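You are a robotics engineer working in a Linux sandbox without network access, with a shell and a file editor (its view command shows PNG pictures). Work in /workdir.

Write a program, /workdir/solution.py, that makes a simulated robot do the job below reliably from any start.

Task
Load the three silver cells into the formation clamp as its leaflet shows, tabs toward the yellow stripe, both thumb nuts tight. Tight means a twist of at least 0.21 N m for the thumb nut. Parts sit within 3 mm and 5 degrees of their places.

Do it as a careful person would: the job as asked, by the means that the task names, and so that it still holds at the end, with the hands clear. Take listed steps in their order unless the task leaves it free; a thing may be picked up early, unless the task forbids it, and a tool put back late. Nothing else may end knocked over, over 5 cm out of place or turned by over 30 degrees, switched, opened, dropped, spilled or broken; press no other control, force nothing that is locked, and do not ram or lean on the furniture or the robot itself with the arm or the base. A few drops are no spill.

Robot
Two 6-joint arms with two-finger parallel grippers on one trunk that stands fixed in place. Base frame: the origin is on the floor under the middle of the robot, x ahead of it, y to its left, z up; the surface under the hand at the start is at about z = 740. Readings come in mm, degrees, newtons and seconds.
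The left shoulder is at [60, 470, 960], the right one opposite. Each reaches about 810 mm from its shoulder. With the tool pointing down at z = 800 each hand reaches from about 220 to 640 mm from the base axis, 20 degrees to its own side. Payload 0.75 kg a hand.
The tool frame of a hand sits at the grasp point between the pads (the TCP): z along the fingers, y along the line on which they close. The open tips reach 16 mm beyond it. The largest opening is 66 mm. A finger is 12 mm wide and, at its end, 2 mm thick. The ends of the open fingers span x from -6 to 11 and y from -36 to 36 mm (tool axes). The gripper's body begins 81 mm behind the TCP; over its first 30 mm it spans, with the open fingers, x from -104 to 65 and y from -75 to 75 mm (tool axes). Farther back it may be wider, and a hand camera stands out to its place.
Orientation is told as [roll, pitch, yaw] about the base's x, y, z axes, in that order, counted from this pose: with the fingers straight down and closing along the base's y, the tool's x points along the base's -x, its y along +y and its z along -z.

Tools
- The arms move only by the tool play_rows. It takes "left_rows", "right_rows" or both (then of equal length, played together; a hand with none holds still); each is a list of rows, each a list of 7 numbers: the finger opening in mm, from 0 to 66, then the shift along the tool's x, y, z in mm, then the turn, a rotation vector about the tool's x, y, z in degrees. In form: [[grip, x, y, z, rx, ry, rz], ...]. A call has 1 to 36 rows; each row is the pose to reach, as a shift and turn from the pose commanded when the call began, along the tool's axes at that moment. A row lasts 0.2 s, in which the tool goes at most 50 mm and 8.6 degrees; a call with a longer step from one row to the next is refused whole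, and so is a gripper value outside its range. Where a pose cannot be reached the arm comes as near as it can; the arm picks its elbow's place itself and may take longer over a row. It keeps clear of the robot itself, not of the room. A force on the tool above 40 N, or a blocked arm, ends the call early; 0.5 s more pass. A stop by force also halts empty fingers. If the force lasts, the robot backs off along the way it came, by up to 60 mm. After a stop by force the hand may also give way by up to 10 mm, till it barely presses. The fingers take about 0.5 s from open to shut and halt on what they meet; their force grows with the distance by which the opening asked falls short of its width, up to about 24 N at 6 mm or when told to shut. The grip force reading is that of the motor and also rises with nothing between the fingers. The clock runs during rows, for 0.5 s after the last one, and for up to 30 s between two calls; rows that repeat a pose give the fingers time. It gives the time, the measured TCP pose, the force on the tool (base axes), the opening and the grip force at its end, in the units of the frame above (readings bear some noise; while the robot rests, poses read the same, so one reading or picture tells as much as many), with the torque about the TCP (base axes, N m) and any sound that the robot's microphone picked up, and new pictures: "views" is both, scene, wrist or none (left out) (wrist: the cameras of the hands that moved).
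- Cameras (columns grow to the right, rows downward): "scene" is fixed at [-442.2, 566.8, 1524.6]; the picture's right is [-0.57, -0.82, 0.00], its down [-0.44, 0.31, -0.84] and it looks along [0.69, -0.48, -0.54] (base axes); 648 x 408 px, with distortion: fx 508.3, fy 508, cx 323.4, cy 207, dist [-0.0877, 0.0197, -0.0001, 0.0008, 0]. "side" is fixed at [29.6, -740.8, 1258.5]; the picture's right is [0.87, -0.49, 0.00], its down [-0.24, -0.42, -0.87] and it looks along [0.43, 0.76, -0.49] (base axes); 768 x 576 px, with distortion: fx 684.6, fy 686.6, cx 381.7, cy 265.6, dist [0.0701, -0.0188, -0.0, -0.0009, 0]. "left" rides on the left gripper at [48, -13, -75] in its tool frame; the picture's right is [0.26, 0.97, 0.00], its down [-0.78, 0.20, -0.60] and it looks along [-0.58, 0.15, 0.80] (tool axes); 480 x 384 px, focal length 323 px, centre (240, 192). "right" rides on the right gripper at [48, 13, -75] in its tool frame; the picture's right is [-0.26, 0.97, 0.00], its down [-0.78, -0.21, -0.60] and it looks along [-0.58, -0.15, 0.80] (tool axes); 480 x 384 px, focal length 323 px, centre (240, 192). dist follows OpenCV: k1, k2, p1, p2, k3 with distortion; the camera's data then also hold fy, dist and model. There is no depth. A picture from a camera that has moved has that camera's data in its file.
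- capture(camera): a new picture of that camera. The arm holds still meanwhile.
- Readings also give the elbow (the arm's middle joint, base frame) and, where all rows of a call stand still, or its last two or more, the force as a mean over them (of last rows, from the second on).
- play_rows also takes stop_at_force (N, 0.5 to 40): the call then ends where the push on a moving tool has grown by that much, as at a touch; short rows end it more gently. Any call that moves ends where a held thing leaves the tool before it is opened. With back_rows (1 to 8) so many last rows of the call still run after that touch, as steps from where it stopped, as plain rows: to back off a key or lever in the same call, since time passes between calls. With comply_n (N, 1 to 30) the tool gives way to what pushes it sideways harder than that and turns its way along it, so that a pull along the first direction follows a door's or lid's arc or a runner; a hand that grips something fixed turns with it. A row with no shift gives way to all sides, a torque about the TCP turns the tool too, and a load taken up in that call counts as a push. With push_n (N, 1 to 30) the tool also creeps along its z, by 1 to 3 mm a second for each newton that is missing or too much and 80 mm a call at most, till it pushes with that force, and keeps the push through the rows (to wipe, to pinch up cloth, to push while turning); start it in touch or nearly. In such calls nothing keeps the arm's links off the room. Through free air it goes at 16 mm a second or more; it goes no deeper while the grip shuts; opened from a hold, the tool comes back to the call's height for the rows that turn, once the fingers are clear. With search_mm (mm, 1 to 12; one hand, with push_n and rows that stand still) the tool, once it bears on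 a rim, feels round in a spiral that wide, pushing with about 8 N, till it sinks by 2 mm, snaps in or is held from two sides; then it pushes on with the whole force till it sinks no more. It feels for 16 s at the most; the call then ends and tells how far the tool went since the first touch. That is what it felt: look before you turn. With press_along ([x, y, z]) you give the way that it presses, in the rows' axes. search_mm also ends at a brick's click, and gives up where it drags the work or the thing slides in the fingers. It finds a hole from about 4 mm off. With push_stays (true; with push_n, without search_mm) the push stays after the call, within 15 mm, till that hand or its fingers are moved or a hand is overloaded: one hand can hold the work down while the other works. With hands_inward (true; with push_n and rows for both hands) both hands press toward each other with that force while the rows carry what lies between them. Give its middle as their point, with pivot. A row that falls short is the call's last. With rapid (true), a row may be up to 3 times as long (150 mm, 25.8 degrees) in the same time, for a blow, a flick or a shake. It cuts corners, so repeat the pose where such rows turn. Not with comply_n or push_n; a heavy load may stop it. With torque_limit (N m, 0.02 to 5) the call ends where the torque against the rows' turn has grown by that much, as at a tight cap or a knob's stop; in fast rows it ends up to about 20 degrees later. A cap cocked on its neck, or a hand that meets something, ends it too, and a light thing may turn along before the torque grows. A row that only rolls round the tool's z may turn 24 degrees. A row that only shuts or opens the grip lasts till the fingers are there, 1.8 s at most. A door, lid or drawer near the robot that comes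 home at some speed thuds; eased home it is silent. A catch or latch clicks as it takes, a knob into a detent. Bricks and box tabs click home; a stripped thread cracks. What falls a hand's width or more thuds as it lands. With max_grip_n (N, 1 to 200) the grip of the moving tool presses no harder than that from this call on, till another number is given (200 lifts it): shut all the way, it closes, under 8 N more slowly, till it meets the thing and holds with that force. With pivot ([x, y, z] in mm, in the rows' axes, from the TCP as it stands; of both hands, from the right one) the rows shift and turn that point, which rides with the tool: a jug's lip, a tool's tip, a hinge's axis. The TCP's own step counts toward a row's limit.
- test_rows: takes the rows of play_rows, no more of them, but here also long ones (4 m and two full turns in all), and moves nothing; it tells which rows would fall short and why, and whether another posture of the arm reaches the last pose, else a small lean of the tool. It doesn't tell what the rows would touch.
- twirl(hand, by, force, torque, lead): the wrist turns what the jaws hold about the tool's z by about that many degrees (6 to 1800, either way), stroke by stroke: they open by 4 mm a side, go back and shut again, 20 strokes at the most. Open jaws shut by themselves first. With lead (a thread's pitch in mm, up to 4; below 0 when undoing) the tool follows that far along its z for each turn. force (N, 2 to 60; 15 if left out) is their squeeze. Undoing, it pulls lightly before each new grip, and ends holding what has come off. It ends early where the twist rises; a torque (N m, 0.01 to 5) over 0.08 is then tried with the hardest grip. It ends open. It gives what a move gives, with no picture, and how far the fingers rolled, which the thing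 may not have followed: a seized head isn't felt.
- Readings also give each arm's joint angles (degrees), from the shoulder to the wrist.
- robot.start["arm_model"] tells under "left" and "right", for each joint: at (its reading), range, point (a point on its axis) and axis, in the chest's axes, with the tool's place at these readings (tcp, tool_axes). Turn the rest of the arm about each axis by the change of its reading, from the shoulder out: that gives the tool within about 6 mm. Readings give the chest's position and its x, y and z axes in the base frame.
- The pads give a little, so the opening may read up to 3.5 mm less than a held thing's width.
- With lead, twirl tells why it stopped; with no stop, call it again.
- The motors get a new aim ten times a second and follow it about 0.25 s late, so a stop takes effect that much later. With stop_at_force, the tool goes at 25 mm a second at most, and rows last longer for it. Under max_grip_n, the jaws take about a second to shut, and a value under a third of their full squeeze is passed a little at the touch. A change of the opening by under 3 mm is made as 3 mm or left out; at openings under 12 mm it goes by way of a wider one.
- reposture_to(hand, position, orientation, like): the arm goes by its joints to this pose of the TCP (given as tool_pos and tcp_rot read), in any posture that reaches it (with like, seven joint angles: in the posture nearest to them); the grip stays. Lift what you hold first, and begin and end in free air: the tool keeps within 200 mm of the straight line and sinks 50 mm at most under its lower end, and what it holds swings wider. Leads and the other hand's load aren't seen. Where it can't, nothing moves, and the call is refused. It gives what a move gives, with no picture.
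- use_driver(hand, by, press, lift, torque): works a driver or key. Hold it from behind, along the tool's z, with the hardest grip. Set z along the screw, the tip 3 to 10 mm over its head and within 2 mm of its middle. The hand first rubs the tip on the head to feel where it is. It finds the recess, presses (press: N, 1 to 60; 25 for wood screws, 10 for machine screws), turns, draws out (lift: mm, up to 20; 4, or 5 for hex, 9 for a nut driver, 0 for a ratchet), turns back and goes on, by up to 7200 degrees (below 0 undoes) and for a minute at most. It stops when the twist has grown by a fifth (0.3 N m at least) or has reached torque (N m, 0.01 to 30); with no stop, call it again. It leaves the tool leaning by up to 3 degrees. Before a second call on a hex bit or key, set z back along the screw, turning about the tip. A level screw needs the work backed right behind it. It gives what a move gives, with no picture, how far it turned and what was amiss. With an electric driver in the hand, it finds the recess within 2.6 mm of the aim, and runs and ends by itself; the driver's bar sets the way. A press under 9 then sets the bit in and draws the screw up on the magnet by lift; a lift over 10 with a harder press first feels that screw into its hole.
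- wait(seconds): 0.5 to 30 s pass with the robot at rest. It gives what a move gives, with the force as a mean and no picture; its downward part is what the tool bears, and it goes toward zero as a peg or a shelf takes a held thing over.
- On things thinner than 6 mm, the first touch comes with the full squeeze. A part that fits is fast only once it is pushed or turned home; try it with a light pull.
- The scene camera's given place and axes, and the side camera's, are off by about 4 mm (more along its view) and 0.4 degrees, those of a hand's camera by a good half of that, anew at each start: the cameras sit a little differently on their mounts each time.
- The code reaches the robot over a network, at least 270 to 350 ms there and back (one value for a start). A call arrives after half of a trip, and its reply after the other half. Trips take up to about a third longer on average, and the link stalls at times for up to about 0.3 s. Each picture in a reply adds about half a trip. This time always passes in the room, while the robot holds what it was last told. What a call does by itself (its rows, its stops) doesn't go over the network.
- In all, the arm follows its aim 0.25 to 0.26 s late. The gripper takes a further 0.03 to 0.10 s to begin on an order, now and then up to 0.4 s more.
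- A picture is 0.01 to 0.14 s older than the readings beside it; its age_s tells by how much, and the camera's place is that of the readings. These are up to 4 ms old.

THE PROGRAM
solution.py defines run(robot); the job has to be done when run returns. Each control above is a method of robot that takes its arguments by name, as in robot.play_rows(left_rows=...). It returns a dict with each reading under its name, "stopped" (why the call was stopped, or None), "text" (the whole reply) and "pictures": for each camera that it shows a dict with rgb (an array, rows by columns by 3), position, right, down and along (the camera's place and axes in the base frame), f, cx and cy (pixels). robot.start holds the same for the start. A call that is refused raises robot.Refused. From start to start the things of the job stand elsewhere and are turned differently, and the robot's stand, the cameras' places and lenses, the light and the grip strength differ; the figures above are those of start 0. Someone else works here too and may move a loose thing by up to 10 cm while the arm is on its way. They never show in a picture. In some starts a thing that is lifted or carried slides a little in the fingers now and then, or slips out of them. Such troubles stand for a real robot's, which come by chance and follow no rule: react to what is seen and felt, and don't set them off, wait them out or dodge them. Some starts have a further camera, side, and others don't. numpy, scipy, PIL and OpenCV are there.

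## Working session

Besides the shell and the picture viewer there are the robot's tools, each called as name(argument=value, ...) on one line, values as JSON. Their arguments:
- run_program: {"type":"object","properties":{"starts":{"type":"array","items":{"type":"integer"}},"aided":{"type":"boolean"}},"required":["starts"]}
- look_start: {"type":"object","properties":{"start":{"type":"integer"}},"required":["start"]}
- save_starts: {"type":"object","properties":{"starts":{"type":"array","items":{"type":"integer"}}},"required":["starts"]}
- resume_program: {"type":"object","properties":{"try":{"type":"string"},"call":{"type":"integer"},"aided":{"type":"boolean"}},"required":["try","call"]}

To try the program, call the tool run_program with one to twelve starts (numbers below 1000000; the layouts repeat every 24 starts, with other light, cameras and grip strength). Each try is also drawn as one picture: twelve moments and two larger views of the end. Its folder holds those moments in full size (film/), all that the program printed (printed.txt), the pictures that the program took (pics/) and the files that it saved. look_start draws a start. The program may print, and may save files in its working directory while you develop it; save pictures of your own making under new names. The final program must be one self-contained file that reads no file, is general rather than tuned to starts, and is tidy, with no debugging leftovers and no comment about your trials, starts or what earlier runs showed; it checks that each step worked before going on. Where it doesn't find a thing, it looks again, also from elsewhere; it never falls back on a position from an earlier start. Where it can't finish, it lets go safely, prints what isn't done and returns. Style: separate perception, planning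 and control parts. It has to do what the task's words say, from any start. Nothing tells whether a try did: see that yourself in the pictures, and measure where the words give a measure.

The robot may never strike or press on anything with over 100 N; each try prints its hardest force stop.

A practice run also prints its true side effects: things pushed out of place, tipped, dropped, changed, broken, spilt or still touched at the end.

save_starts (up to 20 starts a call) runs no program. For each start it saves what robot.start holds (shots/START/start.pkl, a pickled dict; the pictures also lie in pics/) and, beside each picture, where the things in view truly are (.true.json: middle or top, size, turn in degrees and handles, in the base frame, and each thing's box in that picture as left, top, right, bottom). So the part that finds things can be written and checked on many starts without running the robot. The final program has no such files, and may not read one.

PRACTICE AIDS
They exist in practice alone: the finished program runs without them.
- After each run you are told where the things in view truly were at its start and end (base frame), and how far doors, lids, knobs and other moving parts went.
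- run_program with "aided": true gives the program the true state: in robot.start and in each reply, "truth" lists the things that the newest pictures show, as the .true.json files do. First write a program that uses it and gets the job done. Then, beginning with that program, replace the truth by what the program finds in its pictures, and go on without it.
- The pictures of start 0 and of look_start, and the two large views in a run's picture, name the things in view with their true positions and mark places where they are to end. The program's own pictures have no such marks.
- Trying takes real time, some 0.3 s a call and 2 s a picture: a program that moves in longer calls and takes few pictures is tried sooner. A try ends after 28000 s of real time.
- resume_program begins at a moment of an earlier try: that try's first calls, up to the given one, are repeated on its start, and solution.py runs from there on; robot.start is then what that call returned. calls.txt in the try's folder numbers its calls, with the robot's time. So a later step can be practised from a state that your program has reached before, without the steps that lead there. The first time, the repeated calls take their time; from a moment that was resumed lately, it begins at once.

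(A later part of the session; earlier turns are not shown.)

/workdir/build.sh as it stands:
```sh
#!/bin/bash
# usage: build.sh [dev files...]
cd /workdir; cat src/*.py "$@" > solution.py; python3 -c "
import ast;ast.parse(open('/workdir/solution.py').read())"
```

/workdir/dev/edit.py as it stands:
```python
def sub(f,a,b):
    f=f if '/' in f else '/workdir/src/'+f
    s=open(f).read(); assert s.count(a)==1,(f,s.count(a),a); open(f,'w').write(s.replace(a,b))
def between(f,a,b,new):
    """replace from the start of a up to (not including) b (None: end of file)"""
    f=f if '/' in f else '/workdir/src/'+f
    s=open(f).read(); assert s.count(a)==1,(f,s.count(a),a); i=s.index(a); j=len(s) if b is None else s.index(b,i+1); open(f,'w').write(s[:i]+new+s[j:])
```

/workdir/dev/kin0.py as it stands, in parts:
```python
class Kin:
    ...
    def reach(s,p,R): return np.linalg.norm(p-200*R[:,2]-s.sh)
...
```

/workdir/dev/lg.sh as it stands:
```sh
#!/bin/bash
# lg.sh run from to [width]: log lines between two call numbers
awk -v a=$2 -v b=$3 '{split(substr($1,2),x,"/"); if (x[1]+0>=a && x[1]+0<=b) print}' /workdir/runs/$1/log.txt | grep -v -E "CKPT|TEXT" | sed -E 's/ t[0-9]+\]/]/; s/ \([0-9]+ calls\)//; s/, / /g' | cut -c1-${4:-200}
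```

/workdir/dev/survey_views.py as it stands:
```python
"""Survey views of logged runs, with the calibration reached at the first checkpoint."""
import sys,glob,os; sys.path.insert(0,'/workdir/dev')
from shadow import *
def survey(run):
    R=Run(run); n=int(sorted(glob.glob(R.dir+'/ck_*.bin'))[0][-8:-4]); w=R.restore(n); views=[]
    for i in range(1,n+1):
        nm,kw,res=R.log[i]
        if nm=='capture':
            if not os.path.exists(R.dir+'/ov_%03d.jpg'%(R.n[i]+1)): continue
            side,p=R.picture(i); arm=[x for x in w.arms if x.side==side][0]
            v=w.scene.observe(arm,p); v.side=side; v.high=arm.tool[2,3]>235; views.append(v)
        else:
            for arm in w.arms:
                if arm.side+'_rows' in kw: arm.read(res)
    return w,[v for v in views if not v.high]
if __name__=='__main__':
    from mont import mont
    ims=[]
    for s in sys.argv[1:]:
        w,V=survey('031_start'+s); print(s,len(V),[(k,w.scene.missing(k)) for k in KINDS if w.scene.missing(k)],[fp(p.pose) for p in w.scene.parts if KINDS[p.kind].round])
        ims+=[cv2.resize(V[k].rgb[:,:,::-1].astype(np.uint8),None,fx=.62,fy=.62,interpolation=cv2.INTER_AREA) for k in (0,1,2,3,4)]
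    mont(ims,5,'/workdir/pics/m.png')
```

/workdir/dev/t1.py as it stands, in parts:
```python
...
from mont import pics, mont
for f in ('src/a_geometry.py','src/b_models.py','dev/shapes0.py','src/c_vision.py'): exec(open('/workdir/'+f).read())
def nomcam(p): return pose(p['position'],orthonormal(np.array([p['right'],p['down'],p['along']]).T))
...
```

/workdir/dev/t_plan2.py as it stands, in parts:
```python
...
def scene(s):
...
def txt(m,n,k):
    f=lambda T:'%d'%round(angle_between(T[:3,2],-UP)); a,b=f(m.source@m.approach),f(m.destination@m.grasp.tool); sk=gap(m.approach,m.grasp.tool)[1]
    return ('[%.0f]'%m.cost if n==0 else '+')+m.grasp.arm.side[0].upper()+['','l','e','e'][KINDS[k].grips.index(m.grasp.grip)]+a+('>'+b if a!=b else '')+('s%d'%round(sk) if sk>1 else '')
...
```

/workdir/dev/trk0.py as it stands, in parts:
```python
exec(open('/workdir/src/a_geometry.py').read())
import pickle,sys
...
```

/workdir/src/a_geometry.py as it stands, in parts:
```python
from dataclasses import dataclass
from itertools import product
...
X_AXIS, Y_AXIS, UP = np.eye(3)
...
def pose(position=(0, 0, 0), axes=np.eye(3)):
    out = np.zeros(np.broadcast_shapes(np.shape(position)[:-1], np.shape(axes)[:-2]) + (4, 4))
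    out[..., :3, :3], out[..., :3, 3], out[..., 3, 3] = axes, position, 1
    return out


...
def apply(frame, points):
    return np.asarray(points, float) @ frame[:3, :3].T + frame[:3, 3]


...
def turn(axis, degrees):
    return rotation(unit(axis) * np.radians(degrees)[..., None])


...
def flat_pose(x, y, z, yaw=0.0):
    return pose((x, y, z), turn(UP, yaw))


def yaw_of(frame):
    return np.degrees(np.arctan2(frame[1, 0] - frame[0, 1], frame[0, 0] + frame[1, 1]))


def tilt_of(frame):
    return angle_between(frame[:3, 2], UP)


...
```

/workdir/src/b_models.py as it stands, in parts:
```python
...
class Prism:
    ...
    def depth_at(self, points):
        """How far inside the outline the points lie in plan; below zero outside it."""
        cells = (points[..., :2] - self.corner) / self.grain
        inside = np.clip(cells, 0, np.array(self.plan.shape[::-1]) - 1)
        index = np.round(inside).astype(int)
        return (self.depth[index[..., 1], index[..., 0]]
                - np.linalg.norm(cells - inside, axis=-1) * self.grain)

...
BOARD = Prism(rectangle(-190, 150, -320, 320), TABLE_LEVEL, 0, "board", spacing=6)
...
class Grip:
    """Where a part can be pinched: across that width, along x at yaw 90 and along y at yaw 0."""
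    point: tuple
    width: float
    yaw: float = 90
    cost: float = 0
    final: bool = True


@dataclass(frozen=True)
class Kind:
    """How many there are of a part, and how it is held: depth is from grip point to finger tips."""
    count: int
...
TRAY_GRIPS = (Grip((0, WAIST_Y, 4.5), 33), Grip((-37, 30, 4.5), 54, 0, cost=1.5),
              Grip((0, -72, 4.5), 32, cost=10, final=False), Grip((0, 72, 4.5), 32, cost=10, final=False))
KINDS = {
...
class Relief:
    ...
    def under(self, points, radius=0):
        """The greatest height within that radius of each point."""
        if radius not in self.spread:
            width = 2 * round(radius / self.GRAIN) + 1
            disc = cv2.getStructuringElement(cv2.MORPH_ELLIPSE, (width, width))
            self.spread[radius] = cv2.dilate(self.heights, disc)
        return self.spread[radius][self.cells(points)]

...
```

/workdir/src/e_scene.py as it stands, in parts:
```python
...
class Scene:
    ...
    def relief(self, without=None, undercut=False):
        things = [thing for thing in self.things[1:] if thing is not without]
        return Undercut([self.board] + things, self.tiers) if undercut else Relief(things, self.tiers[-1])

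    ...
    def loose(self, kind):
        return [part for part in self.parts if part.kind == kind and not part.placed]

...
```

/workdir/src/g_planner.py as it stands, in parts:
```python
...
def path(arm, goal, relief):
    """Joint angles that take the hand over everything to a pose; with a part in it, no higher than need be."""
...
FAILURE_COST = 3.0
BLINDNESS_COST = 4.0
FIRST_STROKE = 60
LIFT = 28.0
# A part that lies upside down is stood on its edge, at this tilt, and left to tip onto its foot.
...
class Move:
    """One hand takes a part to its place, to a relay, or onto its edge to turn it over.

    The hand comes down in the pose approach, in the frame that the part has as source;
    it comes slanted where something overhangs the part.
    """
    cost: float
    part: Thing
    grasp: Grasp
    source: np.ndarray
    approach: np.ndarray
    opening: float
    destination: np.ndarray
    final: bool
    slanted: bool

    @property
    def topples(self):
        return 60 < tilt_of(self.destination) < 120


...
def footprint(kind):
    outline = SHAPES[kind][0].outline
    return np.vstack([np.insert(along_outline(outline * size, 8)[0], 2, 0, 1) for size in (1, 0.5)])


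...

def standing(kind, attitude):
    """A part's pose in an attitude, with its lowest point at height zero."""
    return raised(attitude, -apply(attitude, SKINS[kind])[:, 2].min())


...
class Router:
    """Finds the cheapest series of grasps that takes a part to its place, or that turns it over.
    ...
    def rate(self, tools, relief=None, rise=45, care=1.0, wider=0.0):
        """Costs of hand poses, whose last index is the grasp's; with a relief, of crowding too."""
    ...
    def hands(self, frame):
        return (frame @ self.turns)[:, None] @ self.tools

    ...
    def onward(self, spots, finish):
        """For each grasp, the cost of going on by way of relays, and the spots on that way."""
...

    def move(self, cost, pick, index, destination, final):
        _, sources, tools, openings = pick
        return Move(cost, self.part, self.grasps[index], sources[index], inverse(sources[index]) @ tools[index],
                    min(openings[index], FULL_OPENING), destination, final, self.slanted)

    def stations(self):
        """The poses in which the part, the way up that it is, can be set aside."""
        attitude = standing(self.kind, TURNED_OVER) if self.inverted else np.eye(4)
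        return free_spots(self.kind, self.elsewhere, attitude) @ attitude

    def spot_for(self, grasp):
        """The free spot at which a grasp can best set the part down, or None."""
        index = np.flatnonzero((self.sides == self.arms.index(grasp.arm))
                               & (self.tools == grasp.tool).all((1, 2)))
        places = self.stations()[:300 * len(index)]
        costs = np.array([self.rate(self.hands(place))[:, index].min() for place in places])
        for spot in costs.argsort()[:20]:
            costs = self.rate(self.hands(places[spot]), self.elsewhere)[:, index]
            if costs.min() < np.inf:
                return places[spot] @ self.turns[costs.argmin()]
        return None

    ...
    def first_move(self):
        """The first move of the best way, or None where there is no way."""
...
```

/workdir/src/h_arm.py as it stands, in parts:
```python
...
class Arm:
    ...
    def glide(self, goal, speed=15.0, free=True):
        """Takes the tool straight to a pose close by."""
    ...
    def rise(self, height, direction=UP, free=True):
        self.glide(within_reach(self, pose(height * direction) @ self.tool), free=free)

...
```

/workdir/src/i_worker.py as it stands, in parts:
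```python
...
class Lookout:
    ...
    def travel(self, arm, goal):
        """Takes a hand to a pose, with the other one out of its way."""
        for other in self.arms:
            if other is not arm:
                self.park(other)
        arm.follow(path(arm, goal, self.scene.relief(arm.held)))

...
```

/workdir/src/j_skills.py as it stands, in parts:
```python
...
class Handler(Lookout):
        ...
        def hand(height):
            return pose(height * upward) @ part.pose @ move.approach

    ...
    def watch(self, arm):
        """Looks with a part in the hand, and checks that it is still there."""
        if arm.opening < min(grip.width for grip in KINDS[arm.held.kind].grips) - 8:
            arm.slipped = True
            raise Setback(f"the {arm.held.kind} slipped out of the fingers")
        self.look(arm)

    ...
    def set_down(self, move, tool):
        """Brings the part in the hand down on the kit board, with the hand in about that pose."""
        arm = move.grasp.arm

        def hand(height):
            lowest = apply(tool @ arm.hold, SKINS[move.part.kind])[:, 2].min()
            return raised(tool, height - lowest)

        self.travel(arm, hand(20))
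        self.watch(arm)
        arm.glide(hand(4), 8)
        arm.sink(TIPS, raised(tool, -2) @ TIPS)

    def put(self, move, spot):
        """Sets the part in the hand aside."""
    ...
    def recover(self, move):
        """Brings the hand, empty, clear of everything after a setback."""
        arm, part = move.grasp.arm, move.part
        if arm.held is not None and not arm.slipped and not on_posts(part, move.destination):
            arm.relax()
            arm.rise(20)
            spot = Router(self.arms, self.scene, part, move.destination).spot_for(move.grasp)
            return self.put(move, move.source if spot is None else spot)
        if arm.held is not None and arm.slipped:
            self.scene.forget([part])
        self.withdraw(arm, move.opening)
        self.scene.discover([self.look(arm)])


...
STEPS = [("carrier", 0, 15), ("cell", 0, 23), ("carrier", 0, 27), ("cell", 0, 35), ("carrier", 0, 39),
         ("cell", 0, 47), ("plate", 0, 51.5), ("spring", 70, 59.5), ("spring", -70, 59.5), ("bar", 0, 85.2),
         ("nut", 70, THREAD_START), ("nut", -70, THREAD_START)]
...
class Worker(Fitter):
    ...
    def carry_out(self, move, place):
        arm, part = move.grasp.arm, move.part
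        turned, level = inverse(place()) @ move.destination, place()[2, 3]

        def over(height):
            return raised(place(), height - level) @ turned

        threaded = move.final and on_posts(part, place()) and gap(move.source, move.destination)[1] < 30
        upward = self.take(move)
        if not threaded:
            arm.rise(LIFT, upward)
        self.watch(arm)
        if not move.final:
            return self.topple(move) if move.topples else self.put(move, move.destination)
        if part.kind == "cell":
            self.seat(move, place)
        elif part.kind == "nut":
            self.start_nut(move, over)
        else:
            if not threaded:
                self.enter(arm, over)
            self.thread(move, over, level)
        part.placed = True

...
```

```bash
cd /workdir && python3 - <<'E'
import sys; sys.path.insert(0,'dev')
from edit import *
sub('b_models.py','''    """Where a part can be pinched: across that width, along x at yaw 90 and along y at yaw 0."""
''','''    """Where a part can be pinched: across that width, along x at yaw 90 and along y at yaw 0.

    A part droops in a weak grip, which is therefore meant for sliding it within reach.
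    """
''')
sub('b_models.py','''    final: bool = True


@dataclass(frozen=True)
class Kind''','''    final: bool = True
    weak: bool = False


@dataclass(frozen=True)
class Kind''')
sub('b_models.py','''              Grip((0, -72, 4.5), 32, cost=10, final=False), Grip((0, 72, 4.5), 32, cost=10, final=False))''',
'''              *(Grip((0, y, 4.5), 32, cost=1, final=False, weak=True) for y in (-72, 72)))''')
sub('g_planner.py','''def standing(kind, attitude):''','''def slides(part, relief):
    """Poses to which a part that lies flat on the kit board can slide in a straight line."""
    steps = np.mgrid[-70:71:14, -70:71:14, 0:1].reshape(3, -1).T
    ways = apply(part.pose, footprint(part.kind)) + (np.linspace(0.2, 1, 9)[:, None, None] * steps)[:, :, None]
    free = (relief.under(ways, 6).max((0, 2)) < 0.5) & ((BOARD.depth_at(ways[-1]) > 3).mean(1) > 0.8)
    flat = tilt_of(part.pose) < 3 and abs(part.pose[2, 3]) < 2
    return pose(steps[free & flat]) @ flat_pose(*part.pose[:2, 3], 0, yaw_of(part.pose))


def standing(kind, attitude):''')
sub('g_planner.py','''BLINDNESS_COST = 4.0
''','''BLINDNESS_COST = 4.0
DROOP_COST = 20.0
''')
sub('g_planner.py','''    it comes slanted where something overhangs the part.
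''','''    it comes slanted where something overhangs the part. A part that slides is hardly lifted.
''')
sub('g_planner.py','''    slanted: bool

''','''    slanted: bool
    slides: bool

''')
sub('g_planner.py','''    def move(self, cost, pick, index, destination, final):''','''    def move(self, cost, pick, index, destination, final, sliding=False):''')
sub('g_planner.py','''destination, final, self.slanted)''','''destination, final, self.slanted, sliding)''')
between('g_planner.py','''        places = self.stations()
        spots = np.array''',None,'''        weak = np.array([grasp.grip.weak for grasp in self.grasps])
        near = slides(self.part, self.elsewhere) if weak.any() else np.zeros((0, 4, 4))
        places = np.concatenate([near, self.stations()])
        droop = DROOP_COST * np.outer(np.arange(len(places)) >= len(near), weak)
        spots = np.array([self.rate(self.hands(place)).min(0) for place in places]).reshape(droop.shape)
        starts, checked = np.array([option[0] for option in options]), {}
        while len(places):
            cost, ways = self.onward(spots + droop, finish)
            option, index = np.unravel_index((starts + cost).argmin(), starts.shape)
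            total = starts[option, index] + cost[index]
            if total >= (best.cost if best else np.inf):
                break
            if all(spot in checked for spot in ways[index]):
                spot = ways[index][0]
                return self.move(total, options[option], index, places[spot] @ self.turns[checked[spot][index]],
                                 False, weak[index] and spot < len(near))
            for spot in ways[index]:
                costs = self.rate(self.hands(places[spot]), self.elsewhere)
                spots[spot], checked[spot] = costs.min(0), costs.argmin(0)
        return best


''')
sub('j_skills.py','''        self.travel(arm, hand(20))
        self.watch(arm)
''','''        if move.slides:
            arm.glide(hand(6), 8, free=False)
        else:
            self.travel(arm, hand(20))
        self.watch(arm)
''')
sub('j_skills.py','''            arm.rise(LIFT, upward)
''','''            arm.rise(LIFT / 3 if move.slides else LIFT, upward, free=not move.slides)
''')
sub('j_skills.py','''            return self.put(move, move.source if spot is None else spot)''','''            return self.put(replace(move, slides=False), move.source if spot is None else spot)''')
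sub('a_geometry.py','from dataclasses import dataclass','from dataclasses import dataclass, replace')
E
dev/lg.sh 034_start51 133 175 190 | grep -v held; dev/lg.sh 034_start56 118 130 190 | grep -v held; grep -B6 -A3 "STOPPED.*force" runs/034_start57/log.txt | cut -c1-220 | head -30
```

```text
[133/50] feel [0.1 -0.1 7.1] [-0.2 -0.3 0.1] z=89.1 F=[-2.7 3.8 6.2]
[134/51] look l (-36 30 91) corr -0.0 0.1 -0.2 bas 20/20 car 44/44 car 26/26 bar 146/165 | car(-0.2 -0.9 89.0 y-0.2 t0.3) car(0.4 -0.8 15.2 y-0.0 t0.5)
[135/51] glide [-0.4 0.3 -1.3] [0.2 0.1 -0.2]
[136/52] look l (-36 30 95) corr -0.0 -0.0 -0.1 bas 18/19 car 45/45 car 26/26 bar 148/167 | car(-0.8 -0.6 92.7 y-0.5 t0.3) car(0.4 -0.8 15.2 y-0.0 t0.5)
[136/52] align True [-0.5 0.2 -0.0] [0.2 -0.2 -0.1]
[137/52] feel [0.3 0.0 6.9] [-0.2 -0.2 0.2] z=88.9 F=[-7.5 9.3 4.3]
[138/53] look l (-35 30 91) corr -0.1 0.0 0.0 bas 19/20 car 44/44 car 25/25 bar 145/164 | car(0.0 -0.8 88.9 y-0.1 t0.3)
[139/53] glide [-0.4 0.2 -1.8] [0.3 0.2 -0.2]
[140/54] look l (-36 30 95) corr 0.0 0.0 -0.1 bas 20/20 car 45/45 car 25/25 bar 151/169 | car(-0.7 -0.7 92.1 y-0.6 t0.3)
[140/54] align True [-0.5 0.2 -0.0] [0.3 -0.1 -0.2]
[141/54] feel [0.3 0.1 5.8] [-0.2 -0.2 0.3] z=87.8 F=[-11.7 16.0 3.3]
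[142/55] look l (-35 29 90) corr 0.0 0.0 -0.0 bas 19/19 car 41/42 car 27/27 bar 144/163 | car(0.2 -0.9 88.8 y-0.1 t1.8) car(0.4 -1.0 15.3 y-0.0 t0.5)
[143/55] glide [-0.2 1.1 -0.8] [0.1 -0.0 -0.1]
[144/56] look l (-36 31 96) corr -0.1 -0.0 -0.1 bas 19/19 car 42/44 car 25/25 bar 150/169 | car(-0.3 -0.1 94.3 y-0.6 t1.7)
[146/56] set_grip (68.0,) -> 65.9 f=0.0
[147/56] glide [0.4 0.2 1.8] [0.3 0.0 -0.2]
[148/57] look l (-36 31 127) corr -0.1 -0.0 -0.0 bas 76/262 car 21/97 cel 5/16 bar 154/174 | bas(-0.2 -1.0 -0.4 y-0.4 t0.2)
[149/58] look l (-35 31 128) corr 0.1 -0.1 0.4 bas 65/89 car 106/107 car 21/21 cel 8/17 bar 153/174 | bas(-0.1 -0.8 -0.5 y-0.2 t0.2)
[149/58] !!! SETBACK the carrier is not down on the stack
[150/58] set_grip (66.0,) -> 65.9 f=0.1
[151/58] glide [0.1 -0.3 -0.8] [-0.2 0.0 0.0]
[152/59] look l (-35 30 173) corr -0.1 -0.0 -0.2 boa 16/16 bas 111/200 car 145/149 car 18/18 cel 0/17 cel 27/27 bar 146/174 | bas(-0.0 -0.6 -0.5 y-0.1 t0.2)
[152/59] discover 0.0s 
[152/59] recover !!! recovered
[152/59] plan === carrier right grip(0 -12.0 4.5) lean 20 skew 0 cost 3.3 final True (-0.7 -0.4 81.3 y-0.3 t5.5) -> (-0.0 -0.6 27.0 y-0.1 t0.0)
[156/60] look r (-3 -11 117) corr -0.2 0.7 0.0 bas 87/126 car 122/126 cel 81/86 pla 50/51 bar 25/31 nut 62/64 | bas(-0.1 -0.7 -0.5 y-0.1 t0.2)
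[157/60] glide [-0.3 -0.6 -6.7] [-0.3 0.2 0.1]
[158/61] look r (-1 -12 92) corr 0.1 0.1 -0.1 bas 47/67 car 123/127 cel 39/40 pla 38/38 | bas(-0.2 -0.8 -0.4 y-0.1 t0.2)
[160/61] align True [-1.0 0.7 0.2] [-0.1 0.9 0.2]
[161/61] glide [1.4 0.7 3.7] [0.3 -0.2 -0.0]
[163/61] sink [0.2 -0.6 0.2] [0.2 -0.3 -0.1] z=84.7 F=[13.3 9.7 -0.2]
[165/61] set_grip (0 200) -> 32.2 f=33.5
[166/62] look r (-1 -12 85) corr 0.1 0.1 -0.2 bas 20/28 car 90/92 pla 41/41 | car(-0.6 -0.5 81.3 y-0.3 t5.5)
[167/62] feel [-0.3 0.2 3.5] [-3.4 -0.3 0.1] z=62.8 F=[-4.3 -3.2 1.8]
[168/63] look r (-1 -12 65) corr -0.1 -0.0 -0.2 bas 32/40 car 73/84 pla 36/38 | bas(-0.2 -0.8 -0.4 y-0.1 t0.2) car(-0.5 -0.6 62.7 y-0.1 t3.4)
[169/63] glide [-0.8 0.2 -6.4] [-0.5 -0.1 0.1]
[170/64] look r (-1 -12 67) corr 0.1 -0.1 -0.0 bas 35/48 car 71/80 pla 39/39 | bas(-0.2 -0.7 -0.4 y-0.1 t0.2) car(-0.8 -0.8 65.3 y-0.0 t0.5)
[171/64] feel [0.2 -0.1 6.3] [0.1 -0.3 -0.2] z=49.6 F=[-7.9 -6.3 1.8]
[172/65] look r (-0 -12 52) corr -0.1 -0.0 -0.1 bas 48/60 car 68/77 pla 27/27 | bas(-0.1 -0.5 -0.4 y-0.0 t0.2) car(-0.2 -0.9 49.4 y-0.1 t0.4)
[173/65] glide [-0.1 -0.2 -0.9] [-0.3 -0.0 0.1]
[174/66] look r (-0 -12 56) corr 0.1 -0.1 0.0 bas 48/61 car 69/78 pla 33/38 | bas(-0.2 -0.3 -0.4 y0.1 t0.2) car(-0.2 -0.7 53.4 y0.1 t0.4)
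[175/66] feel [0.3 -0.4 4.5] [-0.1 -0.0 -0.1] z=35.9 F=[-4.1 -3.5 1.7]
[119/44] look l (-36 34 119) corr 0.2 -0.3 0.4 boa 36/36 bas 13/27 car 52/53 cel 16/16 bar 80/97 spr 63/68 | car(0.8 4.5 116.7 y0.3 t0.9)
[120/44] glide [-0.1 1.1 -5.3] [0.3 0.3 0.2]
[121/45] look l (-37 31 108) corr 0.0 0.1 0.1 boa 35/35 bas 12/27 car 52/53 bar 79/97 spr 54/57 | car(0.0 1.1 105.4 y0.2 t0.5)
[122/45] align True [-0.1 -0.2 -1.0] [0.1 0.1 0.1]
[123/45] feel [0.4 -2.8 4.1] [-0.1 0.0 0.1] z=101.1 F=[-1.3 1.9 3.4]
[124/46] look l (-36 27 103) corr -0.0 -0.0 0.1 boa 35/35 bas 7/21 car 51/53 bar 74/92 spr 66/68 | car(0.5 -3.1 104.8 y0.2 t4.5)
[125/46] glide [0.5 -0.7 -0.2] [-0.1 -0.1 -0.2]
[126/47] look l (-36 26 118) corr -0.1 -0.0 0.4 boa 35/35 bas 17/33 car 52/54 cel 22/22 bar 76/96 spr 64/68 | car(0.8 -4.0 120.3 y0.1 t4.7)
[126/47] !!! SETBACK the left arm does not reach so far
[127/47] glide [-1.0 -0.1 -6.7] [0.3 0.4 -0.1]
[130/48] look l (-21 245 24) corr -0.2 0.1 -0.1 boa 16/17 car 55/56 car 37/41 | car(-63.8 265.5 26.1 y-166.3 t4.2)
[363/120 t0] plan === spring right grip(0, 0, 14) lean 48 skew 12 cost 16.8 final False (-197.6 -250.8 -0.9 y-83.1 t85.8) -> (-130.0 90.0 0.0 y90.0 t0.0) (0 calls)
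[365/121 t0] look r (-210 -246 44) corr -0.4 0.3 0.7 boa 66/70 nut 36/72 nut 61/99 spr 66/67 | 
[366/121 t819] glide [-0.5, 1.0, 0.2] [0.5, 0.3, -0.3] (1 calls)
[367/122 t0] look r (-207 -248 19) corr 0.2 -0.1 0.2 boa 59/61 nut 23/88 nut 44/67 spr 65/68 | 
[368/122 t821] align True [0.1, 1.4, -0.6] [0.4, 0.4, 0.6] (1 calls)
[369/122 t824] glide [-0.5, -0.1, 0.6] [-0.4, -0.1, 0.0] (1 calls)
[372/122 t828] STOPPED play_rows stopped in row 2 (right hand): the force on the tool passed its limit at 50 N (the readings are from after the stop); the commanded pose is now the measured one
[372/122 t828] TEXT play_rows stopped in row 2 (right hand): the force on the tool passed its limit at 50 N (the readings are from after the stop); the commanded pose is now the measured one
[372/122 t828] sink [-1.4, -0.1, 1.9] [-0.3, -0.5, -0.3] z=-2.7 F=[-3.6, -1.1, 5.8] (3 calls)
[373/122 t830] set_grip (0, 200) -> 16.8 f=33.2 (1 calls)
```

```bash
cd /workdir && ./build.sh && sleep 420; cat /tmp/pA.txt /tmp/pB.txt
```

```text
36 17s ca:[5]L0+R0 ce:[1]R0 ca:[6]L0+R4 ce:[1]R0 ca:[8]Ll4+R0 ce:[1]R0 pl:[5]Rl16 sp:[2]R8 sp:[1]R0 ba:[1]R0 nu:[3]R12 nu:[1]R12
37 11s ca:[4]Ll12 ce:[1]R4 ca:[5]L28 ce:[1]R4 ca:[6]L28 ce:[1]R4 pl:[11]L28+Ll12 sp:[5]R24 sp:[0]R0 ba:[1]R8 nu:[6]R0+L8 nu:[1]R5>4
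38 6s ca:[3]Ll8 ce:[1]R8 ca:[3]Ll8 ce:[1]R8 ca:[4]L24 ce:[1]R8 pl:[9]R28s8 sp:[5]R24 sp:[1]R0 ba:[2]R8 nu:[6]R0+L4 nu:[10]R11>28s12+R0
39 18s ca:[5]L0+R0 ce:[1]R0 ca:[6]L4+R0 ce:[1]R0 ca:[8]Ll12+R0 ce:[1]R0 pl:[20]R36s16+R0 sp:[1]R8 sp:[3]R16 ba:[0]R4 nu:[3]R12 nu:[1]R12
40 19s ca:[7]L0+R8 ce:[2]R8 ca:[7]L16+R8 ce:[2]R8 ca:[11]Ll24+R8 ce:[3]R12 pl:[19]R36s16 sp:[4]R24 sp:[0]R0 ba:[2]R12 nu:[12]R20 nu:[13]R20>40s24+R0
41 19s ca:[6]Ll24 ce:[4]R16 ca:[6]Ll24 ce:[3]R20 ca:[8]L0+R20 ce:[3]R20 pl:[27]Re32s8+R20 sp:[7]R32 sp:[0]R8 ba:[4]Re20 nu:[18]R13>36s24+L16 nu:[14]R24>44s24+R4
42 22s ca:[6]Ll24 ce:[3]R16 ca:[6]Ll24 ce:[3]R16 ca:[7]L0+R16 ce:[3]R16 pl:[19]R36s16 sp:[6]R32 sp:[0]R8 ba:[6]Re17>12 nu:[11]R0+L16 nu:[13]R19>40s24+R4
43 26s ca:[3]Ll8 ce:[15]R28+L24 ca:[3]Ll8 ce:[7]R28 ca:[3]Ll8 ce:[10]R24 pl:[17]Ll20s8 sp:[0]L8 sp:[17]R23>48s12+R16 ba:[11]Le21>16s16 nu:[3]L16 nu:[5]R16
48 22s ca:[6]Ll20 ce:[3]R16 ca:[6]Ll20 ce:[3]R16 ca:[7]Ll16 ce:[3]R16 pl:[18]R40s9 sp:[20]R33>48s12+L16 sp:[9]R32 ba:[3]R16 nu:[11]R16+L16 nu:[13]R18>36s24+R4
49 15s ca:[6]L8+R8 ce:[2]R8 ca:[8]L16+R8 ce:[2]R8 ca:[11]Ll24+R8 ce:[3]R12 pl:[19]R36s16 sp:[4]R24 sp:[0]R8 ba:[1]R12 nu:[11]R20 nu:[0]R0
50 20s ca:[6]L0+R0 ce:[1]R0 ca:[6]L4+R0 ce:[1]R0 ca:[8]Ll12+R0 ce:[1]R0 pl:[7]Rl12 sp:[2]R16 sp:[5]R24 ba:[1]R0 nu:[4]R12 nu:[0]R0
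51 21s ca:[6]Ll24 ce:[4]R16 ca:[6]Ll24 ce:[4]R20 ca:[8]L8+R20 ce:[4]R20 pl:[27]Re36s8+R20 sp:[7]R0+L16 sp:[4]R16 ba:[17]Re44>40s8 nu:[10]R0+L16 nu:[1]R8
52 23s ca:[5]L0+R4 ce:[1]R4 ca:[6]L12+R4 ce:[1]R4 ca:[6]L0+R4 ce:[1]R4 pl:[11]R32s8 sp:[3]R16 sp:[1]R8 ba:[1]R8 nu:[9]R20 nu:[3]R16
53 18s ca:[6]Ll20 ce:[3]R16 ca:[6]Ll20 ce:[3]R16 ca:[7]L0+R16 ce:[3]R16 pl:[20]R36s16 sp:[6]R32 sp:[0]R8 ba:[5]Re16 nu:[10]R4+L16 nu:[14]R18>40s24+R4
54 19s ca:[7]L0+R8 ce:[1]R0 ca:[7]L0+R4 ce:[1]R0 ca:[8]Ll28 ce:[1]R0 pl:[4]R16 sp:[2]R16 sp:[1]R0 ba:[1]R0 nu:[3]R12 nu:[1]R8
55 22s ca:[5]L0+R8 ce:[1]R4 ca:[6]L0+R8 ce:[1]R4 ca:[8]L16+R8 ce:[1]R4 pl:[12]R36s8 sp:[4]R24 sp:[6]R24 ba:[2]R8 nu:[10]R20 nu:[1]R4
```

```bash
cd /workdir && sleep 200; tail -n 4 /tmp/pA.txt; tail -n 4 /tmp/pB.txt; cat > dev/t_plate5.py <<'E'
import sys; sys.path.insert(0,'/workdir/dev')
from t_plan2 import *
for s in sys.argv[1:]:
    w,V=scene(s); sc=w.scene; t=time.time(); x=''
    for k,y,z in STEPS[:6]:
        p=sc.loose(k)[0]; p.pose=flat_pose(0,y,z); p.placed=True
    p=sc.loose('plate')[0]
    for n in range(4):
        m=Router(w.arms,sc,p,flat_pose(0,0,51.5)).first_move(); x+=txt(m,n,'plate')+(' slides' if m.slides else '')+('' if m.final else fp(m.destination)); p.pose=m.destination
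        if m.final: break
    print(s,'%.0fs'%(time.time()-t),x,flush=True)
E
python3 dev/t_plate5.py $(seq 36 47) > /tmp/qA.txt 2>&1 & python3 dev/t_plate5.py $(seq 48 59) > /tmp/qB.txt 2>&1; wait; cat /tmp/qA.txt /tmp/qB.txt
```

```text
44 29s ca:[5]L0+R0 ce:[1]R0 ca:[6]L4+R0 ce:[1]R0 ca:[7]L8+R0 ce:[1]R0 pl:[6]Rl12 sp:[1]R8 sp:[0]R0 ba:[0]R0 nu:[3]R12 nu:[2]R7>16
45 16s ca:[6]Ll24 ce:[3]R16 ca:[6]Ll24 ce:[3]R16 ca:[6]Ll24 ce:[3]R16 pl:[29]Re32s8+Ll24 sp:[3]L16 sp:[0]R8 ba:[4]Re16 nu:[10]R0+L16 nu:[2]R8
46 17s ca:[5]L0+R0 ce:[1]R0 ca:[6]L0+R0 ce:[1]R0 ca:[13]L28s8+R4 ce:[1]R0 pl:[4]Rl12 sp:[1]R8 sp:[0]R0 ba:[1]R0 nu:[2]R8 nu:[10]R5>16s24+R0
47 14s ca:[6]L0+R0 ce:[1]R0 ca:[6]L0+R0 ce:[1]R0 ca:[8]Ll8+R0 ce:[1]R0 pl:[5]Rl12 sp:[1]R8 sp:[0]R0 ba:[1]R0 nu:[3]R12 nu:[1]R4
56 27s ca:[6]Ll20 ce:[3]R16 ca:[10]L0+R20 ce:[3]R16 ca:[14]L20+R24 ce:[3]R16 pl:[20]R36s16 sp:[3]L16 sp:[19]R33>48s12+R8 ba:[4]R20 nu:[10]R0+L16 nu:[13]R15>36s24+R4
57 16s ca:[7]L0+R8 ce:[2]R12 ca:[8]L16+R12 ce:[2]R12 ca:[11]Ll24+R12 ce:[3]R12 pl:[20]R36s16 sp:[4]R24 sp:[17]R32>48s12+R0 ba:[2]R12 nu:[12]R20 nu:[3]R16
58 7s ca:[5]Ll20 ce:[3]R16 ca:[5]Ll20 ce:[3]R16 ca:[5]Ll16 ce:[3]R16 pl:[19]R36s16 sp:[6]R32 sp:[0]R8 ba:[4]R16 nu:[9]R0+L12 nu:[13]R18>40s24+R4
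59 10s ca:[5]Ll20 ce:[3]R16 ca:[5]Ll20 ce:[3]R16 ca:[8]Ll16 ce:[3]R16 pl:[19]R36s16 sp:[6]R32 sp:[0]R8 ba:[3]R16 nu:[10]R0+L12 nu:[1]R8
36 0s [5]Rl16
37 2s [11]L28(-81.0 195.0 0.0 y90.0 t0.0)+Ll12
38 1s [9]R28s8
39 2s [16]Re24s8 slides(86.6 -33.2 0.0 y-178.1 t0.0)+R8
40 1s [19]R36s16
41 2s [38]Re32s8(-151.0 153.0 0.0 y0.0 t0.0)+R20
42 1s [19]R36s16
43 1s [17]Ll20s8
44 0s [6]Rl12
45 3s [40]Re32s8(-109.0 195.0 0.0 y-15.0 t0.0)+Ll24
46 0s [4]Rl12
47 0s [5]Rl12
48 1s [18]R40s9
49 1s [19]R36s16
50 1s [7]Rl12
51 1s [38]Re36s8(-109.0 -15.0 0.0 y0.0 t0.0)+R20
52 1s [11]R32s8
53 1s [20]R36s16
54 0s [4]R16
55 1s [12]R36s8
56 1s [20]R36s16
57 1s [20]R36s16
58 1s [19]R36s16
59 1s [19]R36s16
```

```bash
cd /workdir && python3 - <<'E'
import sys; sys.path.insert(0,'dev')
from edit import *
between('g_planner.py','def slides(part, relief):','def standing','''def slides(part, relief):
    """Poses to which a part that lies flat on the kit board can slide in one steady motion."""
    steps = np.linspace(0.2, 1, 9)[:, None, None] * np.mgrid[-70:71:14, -70:71:14, 0:1, -48:49:12].reshape(4, -1).T
    ways = pose(part.pose[:3, 3] * (1, 1, 0) + steps[..., :3], turn(UP, yaw_of(part.pose) + steps[..., 3]))
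    points = footprint(part.kind) @ ways[..., :3, :3].swapaxes(-1, -2) + ways[..., None, :3, 3]
    free = (relief.under(points, 6).max((0, 2)) < 0.5) & ((BOARD.depth_at(points[-1]) > 3).mean(1) > 0.8)
    return ways[-1, free & (tilt_of(part.pose) < 3) & (abs(part.pose[2, 3]) < 2)]


''')
E
./build.sh; python3 dev/t_plate5.py $(seq 36 47) > /tmp/qA.txt 2>&1 & python3 dev/t_plate5.py $(seq 48 59) > /tmp/qB.txt 2>&1; wait; cat /tmp/qA.txt /tmp/qB.txt
```

```text
36 0s [5]Rl16
37 2s [11]L28(-81.0 195.0 0.0 y90.0 t0.0)+Ll12
38 2s [9]R28s8
39 2s [15]Re28s8 slides(86.6 -47.2 0.0 y157.9 t0.0)+R8
40 2s [19]R36s16
41 3s [20]Re32s8 slides(112.2 -42.1 0.0 y-23.9 t0.0)+R24
42 3s [19]Re28s8 slides(112.1 -41.9 0.0 y-24.0 t0.0)+R20
43 2s [17]Ll20s8
44 0s [6]Rl12
45 3s [20]Re32s8 slides(112.3 -42.2 0.0 y-23.9 t0.0)+R28
46 0s [4]Rl12
47 0s [5]Rl12
48 2s [18]Re28s8 slides(112.2 -42.2 0.0 y-24.0 t0.0)+R24
49 2s [19]R36s16
50 2s [7]Rl12
51 3s [21]Re36s8 slides(112.4 -42.0 0.0 y-24.0 t0.0)+R28
52 1s [11]R32s8
53 3s [19]Re32s8 slides(125.8 -41.9 0.0 y-24.0 t0.0)+R28
54 0s [4]R16
55 2s [12]R36s8
56 3s [19]Re32s8 slides(112.1 -42.2 0.0 y-24.0 t0.0)+R24
57 2s [20]R36s16
58 2s [19]Re32s8 slides(112.3 -42.5 0.0 y-23.9 t0.0)+R24
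59 2s [19]Re28s8 slides(126.0 -42.0 0.0 y-24.0 t0.0)+R28
```

```bash
cd /workdir && ./build.sh dev/devlog.py && (python3 dev/smoke.py 48 1 0.01 > /tmp/s1.txt 2>&1 & python3 dev/smoke.py 56 2 0.015 > /tmp/s2.txt 2>&1; wait); tail -n 12 /tmp/s1.txt /tmp/s2.txt | cut -c1-200; grep -E "plan ===" /tmp/smoke48/log.txt | cut -c1-170 | tail -14
```

```text
==> /tmp/s1.txt <==
the right arm was stopped: force; trying again
something slipped out of the right hand; trying again
the left arm was stopped: force; trying again
the right arm was stopped: force; trying again
Done: the three cells are loaded and both thumb nuts are tight.
cpu 32
sim 1887 s, real 29 s

==> /tmp/s2.txt <==
the cell did not go into its pocket; trying again
the right arm was stopped: force; trying again
the right arm was stopped: force; backing off
something slipped out of the right hand; trying again
Done: the three cells are loaded and both thumb nuts are tight.
cpu 37
sim 1826 s, real 34 s
[150/55 t0] plan === cell right grip(0, -12.0, 2) lean 8 skew 0 cost 4.9 final True (-120.9 -175.4 6.2 y-0.0 t0.1) -> (-0.4 0.2 35.0 y-0.1 t0.0) (0 calls)
[192/72 t0] plan === carrier left grip(-37, 30, 4.5) lean 16 skew 0 cost 6.9 final True (-116.6 215.8 -0.3 y-0.0 t0.0) -> (-0.4 0.2 39.0 y-0.1 t0.0) (0 calls)
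[221/82 t0] plan === cell left grip(0, -12.0, 2) lean 0 skew 0 cost 9.0 final False (45.0 167.0 0.0 y-165.0 t0.0) -> (-123.0 139.0 0.0 y-60.0 t0.0) (0 calls)
[240/87 t0] plan === cell right grip(0, -12.0, 2) lean 20 skew 0 cost 4.0 final True (-123.0 139.1 0.0 y-60.0 t0.0) -> (-0.4 0.2 47.0 y-0.1 t0.0) (0 calls)
[270/98 t0] plan === plate right grip(0, -72, 4.5) lean 28 skew 8 cost 17.6 final False (112.2 -0.2 0.1 y-0.0 t0.0) -> (112.2 -42.2 0.0 y-24.0 t0.0) (0 calls)
[288/103 t0] plan === plate right grip(0, -12.0, 4.5) lean 20 skew 0 cost 5.8 final True (112.1 -42.2 0.0 y-24.0 t0.0) -> (-0.4 0.2 51.5 y-0.1 t0.0) (0 calls)
[312/113 t0] plan === spring right grip(0, 0, 14) lean 48 skew 12 cost 19.7 final False (-223.4 -32.2 0.6 y72.4 t90.0) -> (-130.0 195.0 0.0 y135.0 t0.0) (0 calls)
[330/118 t0] plan === spring left grip(0, 0, 14) lean 16 skew 0 cost 1.6 final True (-132.8 190.8 0.0 y15.0 t0.0) -> (-0.3 70.2 59.5 y59.9 t0.0) (0 calls)
[355/127 t0] plan === spring right grip(0, 0, 14) lean 32 skew 0 cost 9.1 final True (-83.0 -388.0 -9.0 y61.5 t0.0) -> (-0.4 -69.8 59.5 y89.9 t0.0) (0 calls)
[380/136 t0] plan === bar right grip(0, 0, 4.5) lean 16 skew 0 cost 3.3 final True (-146.2 0.1 -0.4 y179.9 t0.0) -> (-0.4 0.2 85.2 y179.9 t0.0) (0 calls)
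[401/144 t0] plan === nut right grip(0, 0, 9.5) lean 16 skew 0 cost 11.0 final False (144.1 -257.3 -0.0 y144.2 t0.0) -> (-165.0 55.0 0.0 y135.0 t0.0) (0 calls)
[422/149 t0] plan === nut left grip(0, 0, 9.5) lean 16 skew 0 cost 5.0 final True (-164.8 55.4 0.0 y-150.0 t0.0) -> (-0.3 70.2 99.0 y-105.1 t0.0) (0 calls)
[610/189 t1273] plan === nut right grip(0, 0, 9.5) lean 36 skew 24 cost 12.6 final False (32.4 -323.2 -3.7 y-10.6 t44.6) -> (45.0 -190.0 0.0 y90.0 t0.0) (0 calls)
[631/194 t0] plan === nut right grip(0, 0, 9.5) lean 4 skew 0 cost 0.2 final True (42.6 -190.0 0.0 y30.0 t0.0) -> (-0.4 -69.8 99.0 y-15.1 t0.0) (0 calls)
```

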